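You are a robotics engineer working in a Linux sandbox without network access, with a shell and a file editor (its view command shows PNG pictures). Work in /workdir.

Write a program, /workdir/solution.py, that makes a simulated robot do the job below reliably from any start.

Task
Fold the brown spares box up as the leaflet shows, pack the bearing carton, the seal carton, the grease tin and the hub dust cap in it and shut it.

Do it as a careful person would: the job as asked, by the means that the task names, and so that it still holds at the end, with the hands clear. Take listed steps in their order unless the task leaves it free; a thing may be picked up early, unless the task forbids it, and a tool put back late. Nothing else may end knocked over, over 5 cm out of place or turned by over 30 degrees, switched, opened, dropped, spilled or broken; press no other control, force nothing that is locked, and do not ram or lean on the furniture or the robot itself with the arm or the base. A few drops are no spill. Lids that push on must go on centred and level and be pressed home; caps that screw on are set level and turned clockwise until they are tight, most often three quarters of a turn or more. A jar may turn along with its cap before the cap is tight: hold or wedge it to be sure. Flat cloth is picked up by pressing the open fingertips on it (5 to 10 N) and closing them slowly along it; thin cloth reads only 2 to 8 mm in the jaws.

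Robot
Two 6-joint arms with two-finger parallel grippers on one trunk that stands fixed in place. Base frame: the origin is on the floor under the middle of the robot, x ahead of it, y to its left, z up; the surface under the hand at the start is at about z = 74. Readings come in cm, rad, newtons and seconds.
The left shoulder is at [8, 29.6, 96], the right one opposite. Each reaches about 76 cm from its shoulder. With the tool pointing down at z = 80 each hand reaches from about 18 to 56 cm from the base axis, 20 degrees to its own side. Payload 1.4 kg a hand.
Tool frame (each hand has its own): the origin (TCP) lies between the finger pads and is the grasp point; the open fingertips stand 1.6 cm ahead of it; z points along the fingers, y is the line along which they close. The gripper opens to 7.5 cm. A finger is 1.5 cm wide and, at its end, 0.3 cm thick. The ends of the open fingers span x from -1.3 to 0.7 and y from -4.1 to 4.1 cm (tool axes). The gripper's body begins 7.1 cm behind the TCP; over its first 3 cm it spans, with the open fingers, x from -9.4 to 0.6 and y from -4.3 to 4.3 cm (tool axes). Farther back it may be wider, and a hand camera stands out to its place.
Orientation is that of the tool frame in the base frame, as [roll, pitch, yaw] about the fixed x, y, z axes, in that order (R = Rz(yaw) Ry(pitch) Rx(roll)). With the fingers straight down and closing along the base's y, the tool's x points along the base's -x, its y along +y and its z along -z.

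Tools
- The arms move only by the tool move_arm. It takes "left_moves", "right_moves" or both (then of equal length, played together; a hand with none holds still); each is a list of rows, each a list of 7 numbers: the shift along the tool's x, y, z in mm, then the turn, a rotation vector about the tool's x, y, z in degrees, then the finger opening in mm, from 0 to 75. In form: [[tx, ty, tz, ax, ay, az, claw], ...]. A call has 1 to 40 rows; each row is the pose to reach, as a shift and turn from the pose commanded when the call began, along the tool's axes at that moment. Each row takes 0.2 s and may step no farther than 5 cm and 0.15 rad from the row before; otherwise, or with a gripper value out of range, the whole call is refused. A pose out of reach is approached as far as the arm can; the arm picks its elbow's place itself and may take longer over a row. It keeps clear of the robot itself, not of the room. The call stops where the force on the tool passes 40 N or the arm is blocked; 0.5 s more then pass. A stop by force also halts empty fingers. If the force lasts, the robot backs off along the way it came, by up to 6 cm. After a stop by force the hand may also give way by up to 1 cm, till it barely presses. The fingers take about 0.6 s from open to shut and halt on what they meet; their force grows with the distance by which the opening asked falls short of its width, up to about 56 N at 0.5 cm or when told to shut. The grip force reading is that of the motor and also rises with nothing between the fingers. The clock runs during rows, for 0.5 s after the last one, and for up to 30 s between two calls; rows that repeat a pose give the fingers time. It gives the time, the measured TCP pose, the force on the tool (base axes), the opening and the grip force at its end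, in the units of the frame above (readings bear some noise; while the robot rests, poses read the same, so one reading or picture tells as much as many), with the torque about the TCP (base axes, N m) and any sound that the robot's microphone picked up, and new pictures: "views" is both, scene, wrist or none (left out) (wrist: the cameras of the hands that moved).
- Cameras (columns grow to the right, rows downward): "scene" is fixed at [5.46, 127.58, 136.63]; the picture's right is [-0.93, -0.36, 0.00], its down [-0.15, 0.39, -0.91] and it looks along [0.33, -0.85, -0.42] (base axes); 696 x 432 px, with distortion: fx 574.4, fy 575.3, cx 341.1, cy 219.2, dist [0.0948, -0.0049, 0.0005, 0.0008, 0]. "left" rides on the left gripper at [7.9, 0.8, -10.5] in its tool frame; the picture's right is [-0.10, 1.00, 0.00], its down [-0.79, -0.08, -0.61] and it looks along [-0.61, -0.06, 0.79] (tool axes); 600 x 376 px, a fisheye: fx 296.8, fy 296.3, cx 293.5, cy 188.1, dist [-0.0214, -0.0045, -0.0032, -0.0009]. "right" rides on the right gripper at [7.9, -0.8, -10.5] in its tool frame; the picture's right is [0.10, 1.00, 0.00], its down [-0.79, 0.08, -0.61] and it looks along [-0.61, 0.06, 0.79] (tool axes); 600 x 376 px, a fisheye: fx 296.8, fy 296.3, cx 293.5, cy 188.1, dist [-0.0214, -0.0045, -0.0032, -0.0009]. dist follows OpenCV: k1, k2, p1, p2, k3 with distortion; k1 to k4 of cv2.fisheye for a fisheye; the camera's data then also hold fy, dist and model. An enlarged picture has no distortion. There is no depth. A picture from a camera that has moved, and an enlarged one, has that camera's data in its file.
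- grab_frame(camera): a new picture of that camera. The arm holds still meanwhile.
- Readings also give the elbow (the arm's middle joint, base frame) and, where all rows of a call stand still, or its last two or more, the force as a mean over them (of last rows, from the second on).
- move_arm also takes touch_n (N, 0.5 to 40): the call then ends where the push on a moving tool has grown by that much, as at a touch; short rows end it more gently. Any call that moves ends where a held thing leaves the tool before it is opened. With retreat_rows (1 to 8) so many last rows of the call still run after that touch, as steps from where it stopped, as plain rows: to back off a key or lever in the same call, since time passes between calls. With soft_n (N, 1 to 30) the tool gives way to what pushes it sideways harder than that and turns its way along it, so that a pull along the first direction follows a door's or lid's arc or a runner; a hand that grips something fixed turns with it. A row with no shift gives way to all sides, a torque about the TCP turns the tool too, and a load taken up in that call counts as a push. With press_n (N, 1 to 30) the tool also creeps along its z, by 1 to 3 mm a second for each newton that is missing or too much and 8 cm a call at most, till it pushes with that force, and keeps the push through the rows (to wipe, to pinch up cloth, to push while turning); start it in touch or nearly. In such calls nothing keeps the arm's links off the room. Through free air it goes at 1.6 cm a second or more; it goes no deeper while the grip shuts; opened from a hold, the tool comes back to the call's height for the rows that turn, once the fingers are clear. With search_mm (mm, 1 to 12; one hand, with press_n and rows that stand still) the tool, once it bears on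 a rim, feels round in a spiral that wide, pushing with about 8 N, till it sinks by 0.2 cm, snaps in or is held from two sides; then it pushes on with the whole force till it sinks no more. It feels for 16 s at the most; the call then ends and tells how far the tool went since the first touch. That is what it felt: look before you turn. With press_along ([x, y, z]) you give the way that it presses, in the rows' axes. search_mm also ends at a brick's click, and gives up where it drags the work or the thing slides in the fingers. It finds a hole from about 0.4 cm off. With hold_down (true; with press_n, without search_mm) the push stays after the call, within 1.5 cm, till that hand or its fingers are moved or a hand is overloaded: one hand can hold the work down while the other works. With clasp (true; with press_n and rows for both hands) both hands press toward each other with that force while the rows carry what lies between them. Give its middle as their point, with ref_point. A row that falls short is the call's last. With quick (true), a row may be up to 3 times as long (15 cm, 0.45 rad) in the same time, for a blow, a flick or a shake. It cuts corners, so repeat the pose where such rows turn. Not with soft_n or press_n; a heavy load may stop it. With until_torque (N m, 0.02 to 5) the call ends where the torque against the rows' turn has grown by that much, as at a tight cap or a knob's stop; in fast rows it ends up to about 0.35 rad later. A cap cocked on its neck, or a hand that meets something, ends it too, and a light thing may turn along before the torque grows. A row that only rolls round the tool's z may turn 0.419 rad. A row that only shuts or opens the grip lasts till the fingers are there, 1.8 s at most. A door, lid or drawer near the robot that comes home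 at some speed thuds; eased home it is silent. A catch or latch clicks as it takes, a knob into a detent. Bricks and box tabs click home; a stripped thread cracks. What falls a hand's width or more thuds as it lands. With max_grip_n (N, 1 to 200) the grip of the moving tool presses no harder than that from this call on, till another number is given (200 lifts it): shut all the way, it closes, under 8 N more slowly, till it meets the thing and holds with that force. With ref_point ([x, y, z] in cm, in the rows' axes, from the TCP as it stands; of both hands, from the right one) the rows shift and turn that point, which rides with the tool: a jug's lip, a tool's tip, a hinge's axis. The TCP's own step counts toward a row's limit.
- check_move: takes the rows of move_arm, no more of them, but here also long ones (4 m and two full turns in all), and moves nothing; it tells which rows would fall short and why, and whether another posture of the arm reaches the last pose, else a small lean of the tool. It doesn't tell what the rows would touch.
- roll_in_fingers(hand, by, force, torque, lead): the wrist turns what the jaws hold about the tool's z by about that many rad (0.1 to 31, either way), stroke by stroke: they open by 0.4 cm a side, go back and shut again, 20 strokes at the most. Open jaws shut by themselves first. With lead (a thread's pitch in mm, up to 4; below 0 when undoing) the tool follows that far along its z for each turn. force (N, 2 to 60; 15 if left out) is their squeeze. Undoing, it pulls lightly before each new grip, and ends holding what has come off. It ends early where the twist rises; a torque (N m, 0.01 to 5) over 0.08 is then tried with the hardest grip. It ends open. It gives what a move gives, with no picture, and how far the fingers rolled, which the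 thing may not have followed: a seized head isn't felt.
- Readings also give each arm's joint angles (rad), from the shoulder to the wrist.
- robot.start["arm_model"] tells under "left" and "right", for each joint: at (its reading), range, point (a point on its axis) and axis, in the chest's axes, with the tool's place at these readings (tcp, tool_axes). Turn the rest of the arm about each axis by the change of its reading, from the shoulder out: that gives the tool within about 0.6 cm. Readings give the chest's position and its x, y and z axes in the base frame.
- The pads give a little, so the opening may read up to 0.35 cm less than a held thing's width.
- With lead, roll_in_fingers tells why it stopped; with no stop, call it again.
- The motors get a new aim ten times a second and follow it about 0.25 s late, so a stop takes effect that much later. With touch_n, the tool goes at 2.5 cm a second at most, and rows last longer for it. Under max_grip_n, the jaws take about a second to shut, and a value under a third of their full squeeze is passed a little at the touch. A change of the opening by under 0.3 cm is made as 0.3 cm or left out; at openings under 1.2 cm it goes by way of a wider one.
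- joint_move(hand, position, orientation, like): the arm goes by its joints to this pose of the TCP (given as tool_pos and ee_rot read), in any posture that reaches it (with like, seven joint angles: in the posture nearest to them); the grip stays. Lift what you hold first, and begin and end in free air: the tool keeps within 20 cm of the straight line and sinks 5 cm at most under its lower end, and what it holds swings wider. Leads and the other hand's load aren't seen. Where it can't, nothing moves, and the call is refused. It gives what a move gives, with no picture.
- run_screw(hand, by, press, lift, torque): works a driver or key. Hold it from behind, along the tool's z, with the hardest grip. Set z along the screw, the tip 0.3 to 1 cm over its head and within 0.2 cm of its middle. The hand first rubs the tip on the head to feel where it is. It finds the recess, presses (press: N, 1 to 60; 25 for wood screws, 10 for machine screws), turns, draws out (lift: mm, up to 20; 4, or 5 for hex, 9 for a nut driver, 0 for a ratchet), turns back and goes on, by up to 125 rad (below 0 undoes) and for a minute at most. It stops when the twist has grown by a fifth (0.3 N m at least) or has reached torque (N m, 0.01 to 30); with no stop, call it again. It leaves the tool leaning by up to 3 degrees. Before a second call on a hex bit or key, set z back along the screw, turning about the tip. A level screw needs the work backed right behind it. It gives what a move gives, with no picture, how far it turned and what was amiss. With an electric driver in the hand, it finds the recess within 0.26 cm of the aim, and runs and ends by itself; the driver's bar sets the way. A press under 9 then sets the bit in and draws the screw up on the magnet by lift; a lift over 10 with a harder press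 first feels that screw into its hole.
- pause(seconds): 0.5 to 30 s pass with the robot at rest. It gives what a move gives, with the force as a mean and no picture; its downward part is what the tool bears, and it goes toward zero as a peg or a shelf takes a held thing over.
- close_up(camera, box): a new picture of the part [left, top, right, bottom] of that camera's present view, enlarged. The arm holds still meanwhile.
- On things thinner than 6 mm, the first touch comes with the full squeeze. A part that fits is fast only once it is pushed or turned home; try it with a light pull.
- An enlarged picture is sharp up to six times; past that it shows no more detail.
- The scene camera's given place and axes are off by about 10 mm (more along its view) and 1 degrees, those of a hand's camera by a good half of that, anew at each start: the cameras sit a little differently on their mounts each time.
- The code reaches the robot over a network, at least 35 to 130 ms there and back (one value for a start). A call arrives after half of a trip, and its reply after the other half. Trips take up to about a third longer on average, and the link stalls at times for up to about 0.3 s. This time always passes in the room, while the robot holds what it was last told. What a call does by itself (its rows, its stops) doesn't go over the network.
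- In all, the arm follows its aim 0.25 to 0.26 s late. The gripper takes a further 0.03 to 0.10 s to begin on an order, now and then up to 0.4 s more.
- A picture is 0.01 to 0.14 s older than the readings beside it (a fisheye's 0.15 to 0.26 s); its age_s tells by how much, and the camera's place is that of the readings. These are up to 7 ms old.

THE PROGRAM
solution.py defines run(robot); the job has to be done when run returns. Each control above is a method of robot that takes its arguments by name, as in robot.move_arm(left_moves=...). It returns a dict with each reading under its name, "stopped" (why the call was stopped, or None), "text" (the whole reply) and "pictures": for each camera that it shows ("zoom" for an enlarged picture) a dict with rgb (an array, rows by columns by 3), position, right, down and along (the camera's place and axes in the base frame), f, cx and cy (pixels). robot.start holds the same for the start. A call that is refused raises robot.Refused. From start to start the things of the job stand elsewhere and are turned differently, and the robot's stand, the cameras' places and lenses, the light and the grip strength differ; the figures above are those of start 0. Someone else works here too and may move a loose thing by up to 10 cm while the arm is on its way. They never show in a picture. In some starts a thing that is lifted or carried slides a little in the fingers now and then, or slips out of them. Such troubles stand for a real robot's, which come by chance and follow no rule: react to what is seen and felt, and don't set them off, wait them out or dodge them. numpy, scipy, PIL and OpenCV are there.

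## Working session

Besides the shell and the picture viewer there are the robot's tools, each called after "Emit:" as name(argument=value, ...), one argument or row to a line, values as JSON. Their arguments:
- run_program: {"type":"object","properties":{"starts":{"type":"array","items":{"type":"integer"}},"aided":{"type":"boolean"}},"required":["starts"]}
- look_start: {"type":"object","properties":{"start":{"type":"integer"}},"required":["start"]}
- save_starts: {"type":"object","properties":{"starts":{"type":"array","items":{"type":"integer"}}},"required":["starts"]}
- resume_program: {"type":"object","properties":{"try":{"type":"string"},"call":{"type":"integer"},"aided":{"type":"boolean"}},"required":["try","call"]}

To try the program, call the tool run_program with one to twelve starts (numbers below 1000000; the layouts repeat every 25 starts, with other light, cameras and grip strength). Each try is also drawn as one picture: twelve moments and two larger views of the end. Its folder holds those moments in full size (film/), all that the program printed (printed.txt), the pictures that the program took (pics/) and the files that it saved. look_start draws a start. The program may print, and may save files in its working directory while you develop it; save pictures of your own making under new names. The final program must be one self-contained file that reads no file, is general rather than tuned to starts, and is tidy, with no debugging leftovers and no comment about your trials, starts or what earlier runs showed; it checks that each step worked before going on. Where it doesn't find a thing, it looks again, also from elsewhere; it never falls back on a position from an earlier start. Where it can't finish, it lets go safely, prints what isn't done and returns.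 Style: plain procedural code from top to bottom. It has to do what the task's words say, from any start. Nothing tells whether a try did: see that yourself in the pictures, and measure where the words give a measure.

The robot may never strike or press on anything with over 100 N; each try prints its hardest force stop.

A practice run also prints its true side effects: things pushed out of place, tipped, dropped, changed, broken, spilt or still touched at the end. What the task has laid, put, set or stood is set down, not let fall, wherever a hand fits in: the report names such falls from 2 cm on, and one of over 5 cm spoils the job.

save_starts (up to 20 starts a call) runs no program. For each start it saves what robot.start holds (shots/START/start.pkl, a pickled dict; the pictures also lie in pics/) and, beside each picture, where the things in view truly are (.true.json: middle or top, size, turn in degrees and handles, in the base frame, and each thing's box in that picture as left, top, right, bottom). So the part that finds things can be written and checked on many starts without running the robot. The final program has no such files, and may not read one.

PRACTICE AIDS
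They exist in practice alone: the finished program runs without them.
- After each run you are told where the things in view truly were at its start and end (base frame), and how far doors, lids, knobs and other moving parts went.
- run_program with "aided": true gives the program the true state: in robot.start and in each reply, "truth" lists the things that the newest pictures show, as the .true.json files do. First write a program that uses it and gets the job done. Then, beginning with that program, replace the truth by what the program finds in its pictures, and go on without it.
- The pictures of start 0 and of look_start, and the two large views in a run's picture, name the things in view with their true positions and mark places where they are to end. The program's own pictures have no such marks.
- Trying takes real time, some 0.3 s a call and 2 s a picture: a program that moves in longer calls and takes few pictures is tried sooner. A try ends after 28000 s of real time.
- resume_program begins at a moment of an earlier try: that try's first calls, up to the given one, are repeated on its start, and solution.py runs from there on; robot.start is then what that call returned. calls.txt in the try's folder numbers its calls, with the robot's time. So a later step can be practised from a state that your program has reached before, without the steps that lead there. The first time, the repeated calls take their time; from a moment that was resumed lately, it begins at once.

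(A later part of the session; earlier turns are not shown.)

View /tmp/a.png

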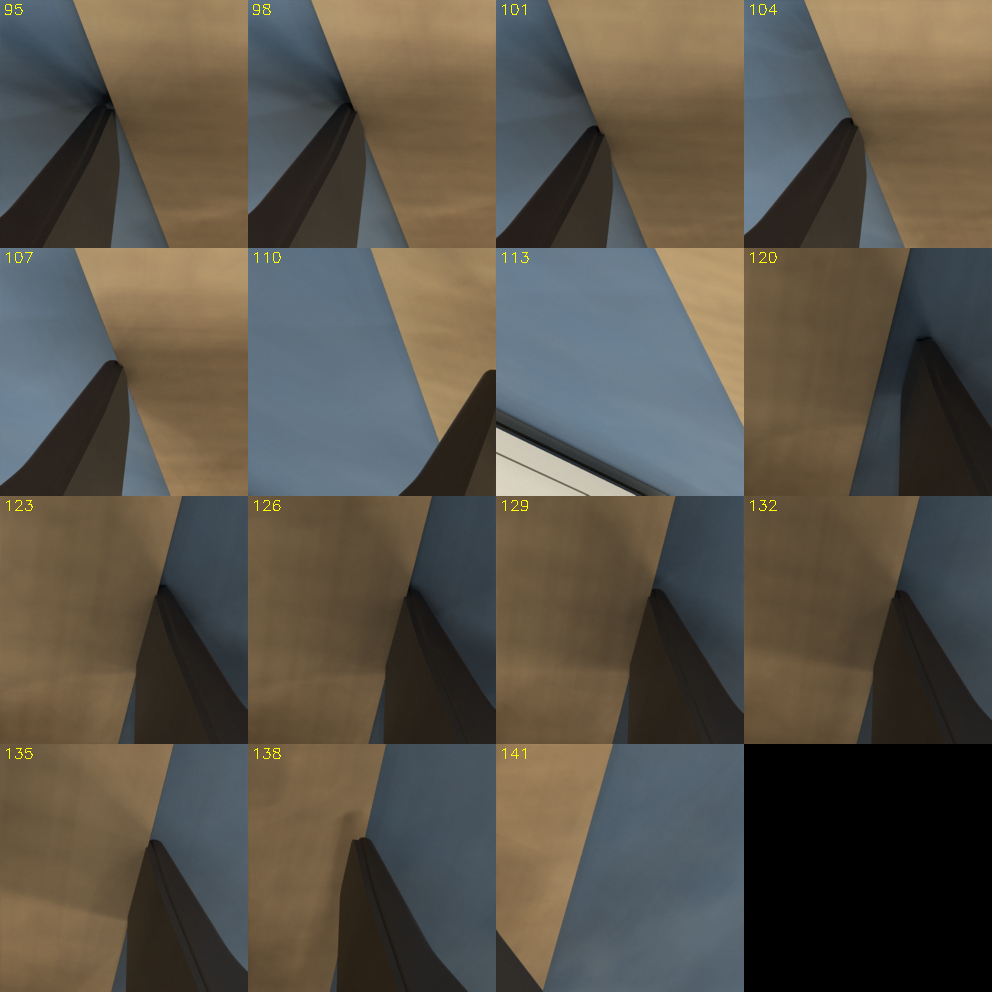

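```bash
cd /workdir; ls; wc -l src/*.py dev/*.py
```

```text
__pycache__
dev
pics
runs
shots
solution.py
src
start0
   291 src/a_arm.py
   328 src/b_see.py
   209 src/c_act.py
   114 dev/base.py
    61 dev/calib0.py
    39 dev/calib1.py
    33 dev/cam.py
    23 dev/coll.py
   102 dev/dbg.py
    29 dev/e1.py
    27 dev/e2.py
    36 dev/e3.py
    30 dev/e4.py
    15 dev/kin.py
   828 dev/sol.py
    17 dev/t1.py
    22 dev/t2.py
    26 dev/t3.py
    13 dev/t4.py
    26 dev/t5.py
    32 dev/t6.py
    21 dev/vk.py
  2322 total
```

```bash
cd /workdir; cat src/a_arm.py
```

```text
"""Fold the brown spares box as its leaflet shows, pack the four parts and shut it.

Lengths are in cm. The box frame has its origin on the table under the middle of the floor panel,
x toward the right side wall and y toward the lid.
"""
import re
from itertools import product

import cv2
import numpy as np
from scipy.ndimage import gaussian_filter, map_coordinates
from scipy.optimize import least_squares
from scipy.spatial.transform import Rotation

TABLE = 74.0
HANDS = ("left", "right")
SIDE = {"left": 1, "right": -1}
OTHER = {"left": "right", "right": "left"}
STATE = {}
ARM = {}


class Failed(Exception):
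    """A step could not be done."""


# ---------------------------------------------------------------- geometry

def turn(vector):
    return cv2.Rodrigues(np.asarray(vector, float))[0]


def turn_vector(matrix):
    return Rotation.from_matrix(matrix).as_rotvec()


def about(axis, degrees):
    return turn(unit(axis) * np.radians(degrees))


def unit(vector):
    return np.asarray(vector, float) / np.linalg.norm(vector)


def pose(position, rotation=np.eye(3)):
    matrix = np.eye(4)
    matrix[:3, :3], matrix[:3, 3] = rotation, position
    return matrix


def nudge(six):
    return pose(six[:3], turn(six[3:]))


def inverse(matrix):
    return pose(-matrix[:3, :3].T @ matrix[:3, 3], matrix[:3, :3].T)


def carry(matrix, points):
    return np.asarray(points, float) @ matrix[:3, :3].T + matrix[:3, 3]


def blend(a, b, share):
    return pose(a[:3, 3] + share * (b[:3, 3] - a[:3, 3]),
                a[:3, :3] @ turn(share * turn_vector(a[:3, :3].T @ b[:3, :3])))


def gap(a, b):
    """Distance and angle (rad) between two poses."""
    return np.linalg.norm(a[:3, 3] - b[:3, 3]), np.linalg.norm(turn_vector(a[:3, :3].T @ b[:3, :3]))


def on_table(x, y, yaw):
    return pose([x, y, TABLE], about(Z, yaw))


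def wrap(degrees):
    return (degrees + 180) % 360 - 180


X, Y, Z = np.eye(3)
DOWN = np.diag([-1.0, 1.0, -1.0])

# ---------------------------------------------------------------- arm model

JOINT_RANGE = np.array([[-2.58, 3.01], [-1.53, 2.05], [0.45, 3.05], [-1.535, 1.535], [0.04, 3.1], [-2.059, 2.059]])
STIFFNESS = np.array([80.0, 80.0, 80.0, 10.0, 10.0, 10.0])
# Expected size of each error of an arm: foot (6), joint zeros (6), hand on the wrist (6), play (6), sag (6).
ERROR_SIZE = np.r_[[0.5] * 3, [0.012] * 3, [0.012] * 6, [1.2] * 3, [0.06] * 3, [0.002] * 6,
                   0.0, 0.002, 0.002, 0.012, 0.012, 0.0] + 1e-6


def chain(hand, q):
    """Tool pose and joint axes (point, direction) of the ideal arm."""
    s = SIDE[hand]
    joints = [((6, 30 * s, 92), -s * Z, 0), ((8, 30 * s, 96), Y, 0), ((8, 30 * s, 122.4), Y, np.pi / 2),
              ((32.5, 30 * s, 128.4), Y, np.pi / 2), ((32.5, 30 * s, 121), s * X, np.pi / 2),
              ((32.5, 30 * s, 117.5), s * Z, 0)]
    link, axes = np.eye(4), []
    for (point, axis, zero), angle in zip(joints, q):
        axes.append((carry(link, point), link[:3, :3] @ axis))
        rotation = turn(axis * (angle - zero))
        link = link @ pose(point - rotation @ point, rotation)
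    return link @ pose([28.1, 30 * s, 104.37], DOWN), axes


def joint_angles(hand, tool):
    """Joint angles of the ideal arm for a tool pose; the elbow is stretched where it is too far."""
    s = SIDE[hand]
    wrist = carry(tool, [-4.4, 0, -16.63]) - [6, 30 * s, 96]
    swing = np.arctan2(wrist[1], wrist[0])
    back = turn(-swing * Z)
    wrist, x, z = back @ wrist, back @ tool[:3, 0], back @ tool[:3, 2]
    link = unit([z[0], 0, z[2]])
    reach = wrist - 7.4 * link - 2 * X
    upper, fore = 26.4, np.hypot(24.5, 6)
    bend = np.arccos(np.clip((reach[0] ** 2 + reach[2] ** 2 - upper ** 2 - fore ** 2) / (2 * upper * fore), -1, 1))
    q2 = np.arctan2(reach[0], reach[2]) - np.arctan2(fore * np.sin(bend), upper + fore * np.cos(bend))
    q3 = bend + np.arctan2(6, 24.5)
    q4 = np.arctan2(link[0], link[2]) % (2 * np.pi) - q2 - q3
    x0 = np.array([link[2], 0, -link[0]])
    return np.array([-s * swing, q2, q3, q4, np.pi / 2 + s * np.arcsin(z[1]),
                     -s * np.arctan2(x @ np.cross(z, x0), x @ x0)])


def slack(q):
    """How far the joints are from their ends (rad)."""
    return min(np.min(q - JOINT_RANGE[:, 0]), np.min(JOINT_RANGE[:, 1] - q))


def gravity_load(tool, axes):
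    wrist = carry(tool, [-4.4, 0, -16.63])
    masses = [((axes[1][0] + axes[2][0]) / 2, 1.4, 2), ((axes[2][0] + axes[3][0]) / 2, 1.0, 3),
              ((axes[3][0] + wrist) / 2, 0.45, 4), (wrist + 5 * tool[:3, 2], 1.0, 6)]
    return np.array([sum(0.0981 * mass * ((at[0] - point[0]) * axis[1] - (at[1] - point[1]) * axis[0])
                         for at, mass, link in masses if link > j) for j, (point, axis) in enumerate(axes)])


def leverage(hand, q, point):
    """Joint torques (N m) for each newton along the base axes at a point of the tool."""
    tool, axes = chain(hand, q)
    return np.array([np.cross(axis, carry(tool, point) - at) for at, axis in axes]) / 100


def true_tool(hand, q, lean, errors=None):
    """Where the tool really is at joint readings q, the joints having last moved the way of lean."""
    e = ARM[hand]["errors"] if errors is None else errors
    foot, wrist = pose([6, 30 * SIDE[hand], 92]), pose([-4.4, 0, -12])
    bent = q + e[6:12] + (e[18:24] - 0.002) * lean + e[24:30] * gravity_load(*chain(hand, q))
    return foot @ nudge(e[:6]) @ inverse(foot) @ chain(hand, bent)[0] @ wrist @ nudge(e[12:18]) @ inverse(wrist)


def solve(hand, target):
    """Joint readings at which the real tool is at the target."""
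    ideal = target @ ARM[hand]["warp"]
    for _ in range(3):
        q = joint_angles(hand, ideal)
        ARM[hand]["warp"] = inverse(true_tool(hand, q, 0)) @ chain(hand, q)[0]
        ideal = target @ ARM[hand]["warp"]
    return joint_angles(hand, ideal)


def read_tool(hand):
    reading = STATE["reading"]
    return pose(reading[hand + "_tool_pos"], Rotation.from_euler("xyz", reading[hand + "_ee_rot"]).as_matrix())


def read_joints(hand):
    return joint_angles(hand, read_tool(hand))


def read_lean(hand):
    return np.tanh((joint_angles(hand, ARM[hand]["command"]) - read_joints(hand)) / 0.006)


def tool_now(hand):
    return true_tool(hand, read_joints(hand), read_lean(hand))


def opening(hand):
    return STATE["reading"][hand + "_opening"]


# ---------------------------------------------------------------- motion

def call(name, **arguments):
    reply = getattr(STATE["robot"], name)(**arguments)
    if "time_s" in reply:
        STATE["reading"] = reply
    return reply


def start_arms(robot):
    STATE.update(robot=robot, reading=robot.start)
    for hand in HANDS:
        ARM[hand] = dict(errors=np.zeros(30), warp=np.eye(4), command=read_tool(hand), aim=read_tool(hand),
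                         q=read_joints(hand), lean=np.zeros(6), grip=10 * min(opening(hand), 7.5),
                         push=np.zeros(3), touch=1.6 * Z, friction=np.array([0.005, 0.016, 0.012, 0.011, 0.009, 0.009]), lost=False)


def play(tracks, **options):
    """Run joint tracks {hand: [(q, grip, push), ...]}, one row per entry, leading each joint by its friction and load."""
    length = max(len(track) for track in tracks.values())
    rows = {}
    for hand, track in tracks.items():
        arm, rows[hand] = ARM[hand], []
        for q, grip, push in track + track[-1:] * (length - len(track)):
            arm["lean"] = np.clip(arm["lean"] + (q - arm["q"]) / 0.002, -1, 1)
            arm["q"], arm["grip"], arm["push"] = q, grip, push
            led = q + (arm["friction"] + 0.002 - arm["errors"][18:24]) * arm["lean"]
            led = led + leverage(hand, q, arm["touch"]) @ push / STIFFNESS
            rows[hand].append((chain(hand, np.clip(led, *JOINT_RANGE.T))[0], grip))
    done = 0
    while done < length:
        steps, reached, at = {hand: [] for hand in rows}, [], {hand: ARM[hand]["command"] for hand in rows}
        for i in range(done, length):
            parts = int(max(max(np.divide(gap(at[hand], rows[hand][i][0]), (4.8, 0.145))) for hand in rows)) + 1
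            reached += [i] * (parts - 1) + [i + 1]
            for hand in rows:
                goal, grip = rows[hand][i]
                steps[hand] += [(blend(at[hand], goal, (k + 1) / parts), grip) for k in range(parts)]
                at[hand] = goal
        moves = {}
        for hand in steps:
            shifts = [(inverse(ARM[hand]["command"]) @ goal, grip) for goal, grip in steps[hand][:40]]
            moves[hand + "_moves"] = [[*map(float, 10 * shift[:3, 3]), *map(float, np.degrees(turn_vector(shift[:3, :3]))),
                                       float(grip)] for shift, grip in shifts]
            ARM[hand]["command"] = steps[hand][:40][-1][0]
        reply = call("move_arm", views="none", **moves, **options)
        done, stop = reached[:40][-1], reply["stopped"] or ""
        if stop or "out of reach" in reply["text"]:
            print("a move was cut short:", stop or "out of reach")
            for hand in steps:
                ARM[hand].update(command=read_tool(hand), lost=True)
            row = re.search(r"row (\d+)", stop)
            if "held thing left" in stop and row:
                done = reached[min(int(row[1]), len(reached)) - 1]
            else:
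                for hand in steps:
                    ARM[hand].update(aim=tool_now(hand), q=read_joints(hand), push=np.zeros(3))
                return False
    return True


def find_command(hand):
    """After a stop the commanded pose is known only roughly: set it anew, in free air."""
    if ARM[hand]["lost"]:
        command = ARM[hand]["command"]
        call("joint_move", hand=hand, position=command[:3, 3].tolist(),
             orientation=Rotation.from_matrix(command[:3, :3]).as_euler("xyz").tolist())
        ARM[hand]["lost"] = False


def go(paths, speed=8.0, rest=0, **options):
    """Follow straight lines through {hand: [pose or (pose, grip, push), ...]} at speed cm/s, the hands in step."""
    tracks = {hand: [] for hand in paths}
    now = {hand: (ARM[hand]["aim"], ARM[hand]["grip"], ARM[hand]["push"]) for hand in paths}
    for i in range(max(map(len, paths.values()))):
        goals = {}
        for hand, path in paths.items():
            goal = path[min(i, len(path) - 1)]
            goal = goal if isinstance(goal, tuple) else (goal,)
            goals[hand] = goal + now[hand][len(goal):]
        lengths = [max(*np.multiply(gap(now[hand][0], goal), (1, 14)), abs(grip - now[hand][1]) / 20,
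                       np.linalg.norm(push - now[hand][2]) / 8) for hand, (goal, grip, push) in goals.items()]
        count = max(1, int(np.ceil(max(lengths) / (0.2 * speed) - 1e-6)))
        for hand, (goal, grip, push) in goals.items():
            for share in np.arange(1, count + 1) / count:
                q = solve(hand, blend(now[hand][0], goal, share))
                if slack(q) < -0.03:
                    print(f"the {hand} hand is at the end of its reach", np.round(q, 2))
                tracks[hand].append((q, now[hand][1] + share * (grip - now[hand][1]), now[hand][2] + share * (push - now[hand][2])))
            ARM[hand]["aim"] = goal
        now = goals
    return play({hand: track + track[-1:] * rest for hand, track in tracks.items()}, **options)


def swing(goals, grips=None, rest=1):
    """Move freely to {hand: pose}, by the joints."""
    for hand in goals:
        find_command(hand)
    ends = {hand: solve(hand, goal) for hand, goal in goals.items()}
    count = 2 + int(max(max(np.abs(ends[hand] - ARM[hand]["q"]).max() / 0.12, gap(ARM[hand]["aim"], goal)[0] / 3.5)
                        for hand, goal in goals.items()))
    shares = [*np.arange(1, count) / count, 1 - 0.4 / count, 1 - 0.1 / count] + [1] * (1 + rest)
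    tracks = {}
    for hand, goal in goals.items():
        begin, grip = ARM[hand]["q"], (grips or {}).get(hand, ARM[hand]["grip"])
        tracks[hand] = [(begin + share * (ends[hand] - begin), grip, np.zeros(3)) for share in shares]
        ARM[hand]["aim"] = goal
    return play(tracks)
```

```bash
cd /workdir; cat src/b_see.py
```

```text
# ---------------------------------------------------------------- the box as hinged panels

def box_panels():
    """Each panel's parent, the middle of its crease, the way out from the crease, its length and its corners, all flat."""
    def both(half):
        return half + [(-x, y) for x, y in half[::-1]]

    rows = [("floor", None, (0, 0), Y, both([(8.65, -9.15), (8.65, 9.15)])),
            ("front wall", "floor", (0, -9.15), -Y, both([(8.8, -14.47), (8.8, -9.15)])),
            ("wall top", "front wall", (0, -14.47), -Y, both([(8.36, -15.13), (8.8, -14.47)])),
            ("inner wall", "wall top", (0, -15.13), -Y, both([(3.0, -20.24), (3.2, -20.54), (6.33, -20.54), (6.53, -20.24),
                                                              (8.09, -20.24), (8.36, -15.13)])),
            ("back wall", "floor", (0, 9.15), Y, both([(8.63, 9.15), (8.63, 14.46)])),
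            ("lid", "back wall", (0, 14.46), Y, both([(8.24, 14.46), (8.24, 31.75)])),
            ("lid flap", "lid", (0, 31.75), Y, both([(7.77, 31.75), (6.57, 36.3)]))]
    for side, s in (("right", 1), ("left", -1)):
        ear = [(9, 8.82), (13.77, 8.82), (13.77, 12.83), (12.77, 14.8), (9, 14.8)]
        wing = [(8.17, 15.14), (9, 15.34), (10, 15.93), (10.9, 16.97), (12.7, 20.13), (12.7, 29.43), (8.17, 31.02)]
        for name, parent, crease, out, corners in [
                ("side", "floor", (8.65, 0), X, [(8.65, -8.82), (13.95, -8.82), (13.95, 8.82), (8.65, 8.82)]),
                ("front ear", side + " side", (11.4, -8.82), -Y, [(x, -y) for x, y in ear[::-1]]),
                ("back ear", side + " side", (11.4, 8.82), Y, ear), ("lid wing", "lid", (8.17, 24.8), X, wing)]:
            rows.append((f"{side} {name}", parent, (s * crease[0], crease[1]), out * [s, 1, 1],
                         [(s * x, y) for x, y in corners[::s]]))
    panels = {}
    for name, parent, crease, out, corners in rows:
        crease, corners = np.r_[crease, 0.15], np.c_[corners, np.full(len(corners), 0.15)]
        length = 5.11 if name == "inner wall" else np.max((corners - crease) @ out)
        panels[name] = dict(parent=parent, crease=crease, out=out, length=length, corners=corners)
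    return panels


PANELS = box_panels()
BOX = dict(angles=dict.fromkeys(PANELS, 0.0))


def box_frame():
    return on_table(*BOX["place"])


def panel_frames(angles):
    """What carries each panel from its flat place to its folded place, in the box frame."""
    frames = {None: np.eye(4)}
    for name, panel in PANELS.items():
        rotation = about(np.cross(panel["out"], Z), angles[name])
        frames[name] = frames[panel["parent"]] @ pose(panel["crease"] - rotation @ panel["crease"], rotation)
    return frames


# ---------------------------------------------------------------- cameras

def camera_pose(picture):
    u, _, v = np.linalg.svd(np.array([picture["right"], picture["down"], picture["along"]], float).T)
    return pose(picture["position"], u @ v)


def project(picture, camera, points):
    local = (np.asarray(points, float) - camera[:3, 3]) @ camera[:3, :3]
    k = picture.get("dist")
    if picture.get("model") == "fisheye":
        radius = np.hypot(local[..., 0], local[..., 1]) + 1e-9
        angle = np.arctan2(radius, local[..., 2])
        a = np.minimum(angle, 1.1) ** 2
        x, y = (local[..., i] * angle * (1 + a * (k[0] + a * (k[1] + a * (k[2] + a * k[3])))) / radius for i in (0, 1))
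    else:
        x, y = (local[..., i] / np.maximum(local[..., 2], 1e-3) for i in (0, 1))
        if k is not None and len(k):
            a = np.minimum(x * x + y * y, 2)
            gain = 1 + a * (k[0] + a * (k[1] + a * k[4]))
            x, y = x * gain + 2 * k[2] * x * y + k[3] * (a + 2 * x * x), y * gain + k[2] * (a + 2 * y * y) + 2 * k[3] * x * y
    return np.stack([picture["f"] * x + picture["cx"], picture.get("fy", picture["f"]) * y + picture["cy"]], -1)


def camera_now(name):
    return STATE["scene"] if name == "scene" else tool_now(name) @ ARM[name]["mount"]


def snap(name):
    """A new picture, with the camera's best known pose."""
    picture = call("grab_frame", camera=name)["pictures"][name]
    return dict(picture, name=name, camera=camera_now(name))


def enlarge(name, points):
    """An enlarged picture of the part of a camera's view that holds the points."""
    whole = STATE["robot"].start["pictures"][name]
    height, width = whole["rgb"].shape[:2]
    pixels = project(whole, camera_now(name), points)
    low = np.clip(pixels.min(0), 0, [width - 40, height - 40])
    high = np.clip(pixels.max(0), low + 40, [width, height])
    picture = call("close_up", camera=name, box=[*map(int, low), *map(int, high)])["pictures"]["zoom"]
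    return dict(picture, name=name, camera=camera_now(name))


def top_view(picture, xs, ys, z):
    """The picture as laid on the level plane at height z, indexed by x and y; black where it doesn't reach."""
    grid = np.stack([*np.meshgrid(xs, ys, indexing="ij"), np.full((len(xs), len(ys)), z)], -1)
    pixels = project(picture, picture["camera"], grid).astype(np.float32)
    return cv2.remap(picture["rgb"], pixels[..., 0], pixels[..., 1], cv2.INTER_LINEAR)


def card_and_table(rgb):
    r, g, b = np.moveaxis(rgb.astype(np.float32), -1, 0)
    card = (r > 1.18 * b) & (g > 1.06 * b) & (r > 1.04 * g) & (r < 1.6 * g) & (r > 50)
    return card, (b > 1.12 * r) & (b > 40)


# ---------------------------------------------------------------- the flat blank and the calibration of the arms

HALF_OUTLINE = np.array([
    (0, -20.24), (3.0, -20.24), (3.2, -20.54), (6.33, -20.54), (6.53, -20.24), (8.09, -20.24), (8.36, -15.13),
    (8.8, -14.6), (9, -14.8), (12.77, -14.8), (13.77, -12.83), (13.77, -8.82), (13.95, -8.82), (13.95, 8.82),
    (13.77, 8.82), (13.77, 12.83), (12.77, 14.8), (9, 14.8), (9, 15.34), (10, 15.93), (10.9, 16.97), (12.7, 20.13),
    (12.7, 29.43), (8.25, 31.02), (8.24, 31.75), (7.77, 31.75), (6.57, 36.3), (0, 36.3)])
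OUTLINE = np.vstack([HALF_OUTLINE, HALF_OUTLINE[::-1] * [-1, 1]])


def outline_samples():
    points, normals = [], []
    for a, b in zip(OUTLINE, OUTLINE[1:]):
        for distance in np.arange(0.4, np.linalg.norm(b - a) - 0.3, 0.5):
            along = unit(b - a)
            x, y = a + distance * along
            if not (8.9 < abs(x) < 10.5 and 14 < y < 17):
                points.append([x, y, 0.3])
                normals.append([along[1], -along[0], 0])
    return np.array(points), np.array(normals)


def outline_edges(picture, camera, reach):
    """Where the card meets the table, within reach pixels of the outline; camera is in the box frame."""
    warmth = gaussian_filter(picture["rgb"][..., 0].astype(np.float32) - picture["rgb"][..., 2], 0.7)
    points, normals = outline_samples()
    points[np.sum((camera[:3, 3] - points) * normals, 1) > 0, 2] = 0.17
    pixels = project(picture, camera, points)
    along = project(picture, camera, points + 0.05 * np.cross(Z, normals)) - pixels
    across = along[:, ::-1] * [1, -1] / (np.linalg.norm(along, axis=1)[:, None] + 1e-9)
    across *= np.sign(np.sum((project(picture, camera, points + 0.05 * normals) - pixels) * across, 1))[:, None]
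    offsets = np.arange(-reach - 3, reach + 3.01, 0.5)
    scan = pixels[:, None] + across[:, None] * offsets[:, None]
    value = map_coordinates(warmth, [scan[..., 1], scan[..., 0]], order=1, cval=np.nan)
    drop = np.nan_to_num(np.where((value[:, :-12] > 15) & (value[:, 12:] < -10), value[:, 4:-8] - value[:, 8:-4], 0))
    best = np.clip(drop.argmax(1), 1, drop.shape[1] - 2)
    before, peak, after = (drop[np.arange(len(best)), best + i] for i in (-1, 0, 1))
    found = (peak > 18) & (peak >= before) & (peak >= after)
    offset = offsets[best + 6] + 0.25 * (before - after) / np.minimum(before - 2 * peak + after, -1e-6)
    return points[found], (pixels + across * offset[:, None])[found], across[found]


def fit_camera(picture, guess, reaches=(40, 30, 20, 10, 5, 3, 2)):
    """The camera's pose in the box frame from the flat blank's outline, its covariance and the edges that fit."""
    six = np.zeros(6)
    for reach in reaches:
        points, pixels, across = outline_edges(picture, guess @ nudge(six), reach)

        def misses(six):
            return np.r_[np.sum((project(picture, guess @ nudge(six), points) - pixels) * across, 1),
                         0.2 * six[:3], 4 * six[3:]]

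        fit = least_squares(misses, six, loss="cauchy", f_scale=max(reach / 5, 0.5))
        six = fit.x
    return guess @ nudge(six), 0.6 * np.linalg.inv(fit.jac.T @ fit.jac), int(np.sum(np.abs(fit.fun[:-6]) < 0.8))


def search_blank(picture):
    """The camera's pose in the box frame, with no guess of where the blank lies, and the edges that fit."""
    xs, ys = np.arange(-15, 110, 0.8), np.arange(-85, 85, 0.8)
    card, table = card_and_table(top_view(picture, xs, ys, TABLE + 0.3))
    seen = card.astype(np.float32) - table
    hits = []
    for yaw in range(0, 360, 4):
        shape = np.zeros((91, 91), np.uint8)
        corners = (OUTLINE - [0, 8]) @ about(Z, yaw)[:2, :2].T / 0.8 + 45
        cv2.fillPoly(shape, [np.round(corners[:, ::-1]).astype(np.int32)], 1)
        score = cv2.matchTemplate(seen, 2 * shape.astype(np.float32) - cv2.dilate(shape, np.ones((9, 9))), cv2.TM_CCORR)
        i, j = np.unravel_index(score.argmax(), score.shape)
        hits.append((score.max(), yaw, on_table(xs[i + 45], ys[j + 45], yaw) @ pose(-8 * Y)))
    best = max(hits, key=lambda hit: hit[0])
    turned = max((hit for hit in hits if abs(wrap(hit[1] - best[1])) > 150), key=lambda hit: hit[0])
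    fits = [fit_camera(picture, inverse(hit[2]) @ picture["camera"]) for hit in (best, turned)]
    return max(fits, key=lambda fit: fit[2])


def find_fingertips(hand):
    """Correct the camera's place on the hand by where the open fingertips show against the card."""
    mount, half = ARM[hand]["mount"], opening(hand) / 2 + 0.156
    tips = np.array([[0.55, -half, 1.43], [0.55, half, 1.43]])
    picture = enlarge(hand, carry(tool_now(hand), [tip + [dx, dy, 0] for tip in tips for dx in (-3, 3) for dy in (-2, 2)]))
    red = gaussian_filter(picture["rgb"][..., 0].astype(np.float32), 1.0)
    scale, seen = picture["f"] / 14, []
    card = card_and_table(cv2.blur(picture["rgb"], (5, 5)))[0]
    _, labels = cv2.connectedComponents(cv2.morphologyEx((~card).astype(np.uint8), cv2.MORPH_OPEN, np.ones((7, 7))))
    for column, row in project(picture, mount, tips):
        left, top = max(int(column - 2.2 * scale), 0), max(int(row - 2.2 * scale), 0)
        part = labels[top:int(row + 2.2 * scale), left:int(column + 2.2 * scale)]
        rows, columns = np.nonzero(part == np.bincount(part[-1], minlength=2)[1:].argmax() + 1)
        if len(rows) < 200 or rows.min() < 0.4 * scale:
            return False
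        left, top = left + int(columns[rows.argmin()] - 0.4 * scale), top + int(rows.min() - 0.3 * scale)
        part = red[top:top + int(0.9 * scale), max(left, 0):left + int(0.9 * scale)]
        dark, bright = np.percentile(part, 5), np.median(part[:int(0.2 * scale)])
        rows, columns = np.nonzero(part < (dark + bright) / 2)
        if bright < 1.4 * dark or left < 0 or rows.min() < 2:
            return False
        end = rows < rows.min() + 0.2 * scale
        seen.append([left + columns[end].mean(), top + rows[end].mean()])
    fit = least_squares(lambda six: np.r_[(project(picture, mount @ nudge(six), tips) - seen).ravel() / 0.5,
                                          six[:3] / 0.8, six[3:] / 0.008], np.zeros(6))
    if fit.cost < 15:
        ARM[hand]["mount"] = mount @ nudge(fit.x)
        for view in STATE["views"]:
            view["age"] = 0
        adjust()
    return fit.cost < 15


def adjust():
    """Fit the errors of both arms and the blank's places to all views of the flat blank."""
    views, places = STATE["views"], STATE["places"]
    size = np.r_[ERROR_SIZE, ERROR_SIZE, np.tile([30.0, 30.0, 60.0], len(places))]
    values = np.r_[ARM["left"]["errors"], ARM["right"]["errors"], np.ravel(places)]
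    mean = np.r_[np.zeros(60), np.ravel(places)]

    def miss(view, values):
        hand, first = view["hand"], 30 * HANDS.index(view["hand"])
        camera = true_tool(hand, view["q"], view["lean"], values[first:first + 30]) @ ARM[hand]["mount"]
        off = inverse(on_table(*values[60:].reshape(-1, 3)[view["place"]]) @ view["camera"]) @ camera
        return view["weight"] @ np.r_[off[:3, 3], turn_vector(off[:3, :3])]

    for _ in range(3):
        normal, pull = np.diag(size ** -2), (mean - values) / size ** 2
        for view in views:
            first, now = 30 * HANDS.index(view["hand"]), miss(view, values)
            if "slope" not in view or view["age"] < 6:
                view["slope"] = np.zeros((6, 33))
                view["free"] = np.r_[first:first + 30, 60 + 3 * view["place"] + np.arange(3)]
                for k, index in enumerate(view["free"]):
                    view["slope"][:, k] = (miss(view, values + 1e-5 * (np.arange(len(values)) == index)) - now) / 1e-5
            view["age"] += 1
            view["miss"] = np.linalg.norm(now)
            trust = 1 / (1 + (view["miss"] / 5) ** 2) if view["age"] > 2 else 1
            normal[np.ix_(view["free"], view["free"])] += trust * view["slope"].T @ view["slope"]
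            pull[view["free"]] -= trust * view["slope"].T @ now
        values = values + np.linalg.solve(normal, pull)
    ARM["left"]["errors"], ARM["right"]["errors"] = values[:30], values[30:60]
    places[:] = values[60:].reshape(-1, 3).tolist()
    BOX["place"] = np.array(places[-1])
    for hand in HANDS:
        ARM[hand]["aim"] = true_tool(hand, ARM[hand]["q"], 0)


def sight_blank(hand):
    """Add a view of the flat blank to the calibration. A blank that has moved gets a new place."""
    picture, places = snap(hand), STATE["places"]
    known = sum(view["hand"] == hand for view in STATE["views"])
    camera, spread, edges = fit_camera(picture, inverse(box_frame()) @ picture["camera"]) if places else (None, None, 0)
    if edges < 110:
        camera, spread, edges = max((camera, spread, edges), search_blank(picture), key=lambda fit: fit[2])
    if edges < 70:
        return False
    frame = picture["camera"] @ inverse(camera)
    if not places or STATE["blank moved"] or (known >= 3 and gap(frame, box_frame())[0] > 2.0):
        places.append([frame[0, 3], frame[1, 3], np.degrees(np.arctan2(frame[1, 0], frame[0, 0]))])
        STATE["blank moved"] = False
    spread = spread + np.diag(np.r_[[0.05] * 3, [0.0015] * 3] ** 2)
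    STATE["views"].append(dict(hand=hand, q=read_joints(hand), lean=read_lean(hand), camera=camera, age=0,
                               place=len(places) - 1, weight=np.linalg.cholesky(np.linalg.inv(spread)).T))
    adjust()
    return True




def hand_pose(hand, tip, lean_out=0.0, lean_side=0.0, roll=0.0):
    """Fingertips at a point, turned in degrees from pointing down with the camera toward the shoulder."""
    swing = np.degrees(np.arctan2(tip[1] - 30 * SIDE[hand], tip[0] - 6))
    return pose(tip, about(Z, swing) @ about(Y, -lean_out) @ about(X, lean_side) @ about(Z, roll) @ DOWN) @ pose(-1.6 * Z)


def rest_pose(hand):
    return hand_pose(hand, [30, 36 * SIDE[hand], 98])


def learn_friction(hand):
    arm = ARM[hand]
    lag = (joint_angles(hand, arm["command"]) - read_joints(hand)) * arm["lean"]
    arm["lags"].append(np.where(np.abs(arm["lean"]) == 1, lag, arm["friction"]))
    arm["friction"] = np.clip(0.92 * np.median(arm["lags"], 0), 0.002, 0.04)


def calibrate():
    """Look at the flat blank from several postures of each arm, and at the fingertips."""
    STATE.update({"views": [], "places": [], "blank moved": False})
    STATE["scene"] = camera_pose(STATE["robot"].start["pictures"]["scene"])
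    for hand in HANDS:
        ARM[hand]["mount"] = inverse(read_tool(hand)) @ camera_pose(STATE["robot"].start["pictures"][hand])
        ARM[hand]["lags"] = [ARM[hand]["friction"]]
    swing({hand: rest_pose(hand) for hand in HANDS}, dict(left=75, right=75))
    postures = [((32, 10, 99), 0, 0, 35), ((36, 2, 90), 10, 0, 0), ((42, 12, 88), 15, 20, 75),
                ((40, -4, 87), 25, -20, -60), ((30, 4, 86), 0, -25, 20), ((44, 4, 88), 35, 25, -20),
                ((40, 14, 86), 5, -15, -70), ((36, -6, 88), 20, 10, 85)]
    for hand in HANDS:
        s = SIDE[hand]
        for (x, y, z), lean_out, lean_side, roll in postures:
            swing({hand: hand_pose(hand, [x, y * s, z], lean_out, lean_side * s, roll * s)}, rest=2)
            learn_friction(hand)
            sight_blank(hand)
        if sum(view["hand"] == hand for view in STATE["views"]) < 5:
            raise Failed("the flat box was not found")
        for y in (1, 23, 4, 20):
            spot = carry(box_frame(), y * Y)
            away = spot - [6, 30 * s, TABLE]
            lean_out = np.clip(3 * (np.linalg.norm(away) - 42), 0, 45)
            tip = spot + 5 * (np.cos(np.radians(lean_out + 30)) * Z - np.sin(np.radians(lean_out + 30)) * unit(away))
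            goal = hand_pose(hand, tip + 1.5 * Z, lean_out)
            if slack(solve(hand, goal)) > 0.03:
                swing({hand: raised(goal, 4)})
                go({hand: [goal]}, rest=2)
                found = find_fingertips(hand)
                sight_blank(hand)
                go({hand: [raised(goal, 5)]})
                if found:
                    break
        else:
            raise Failed(f"the {hand} fingertips were not seen")
        swing({hand: rest_pose(hand)})
```

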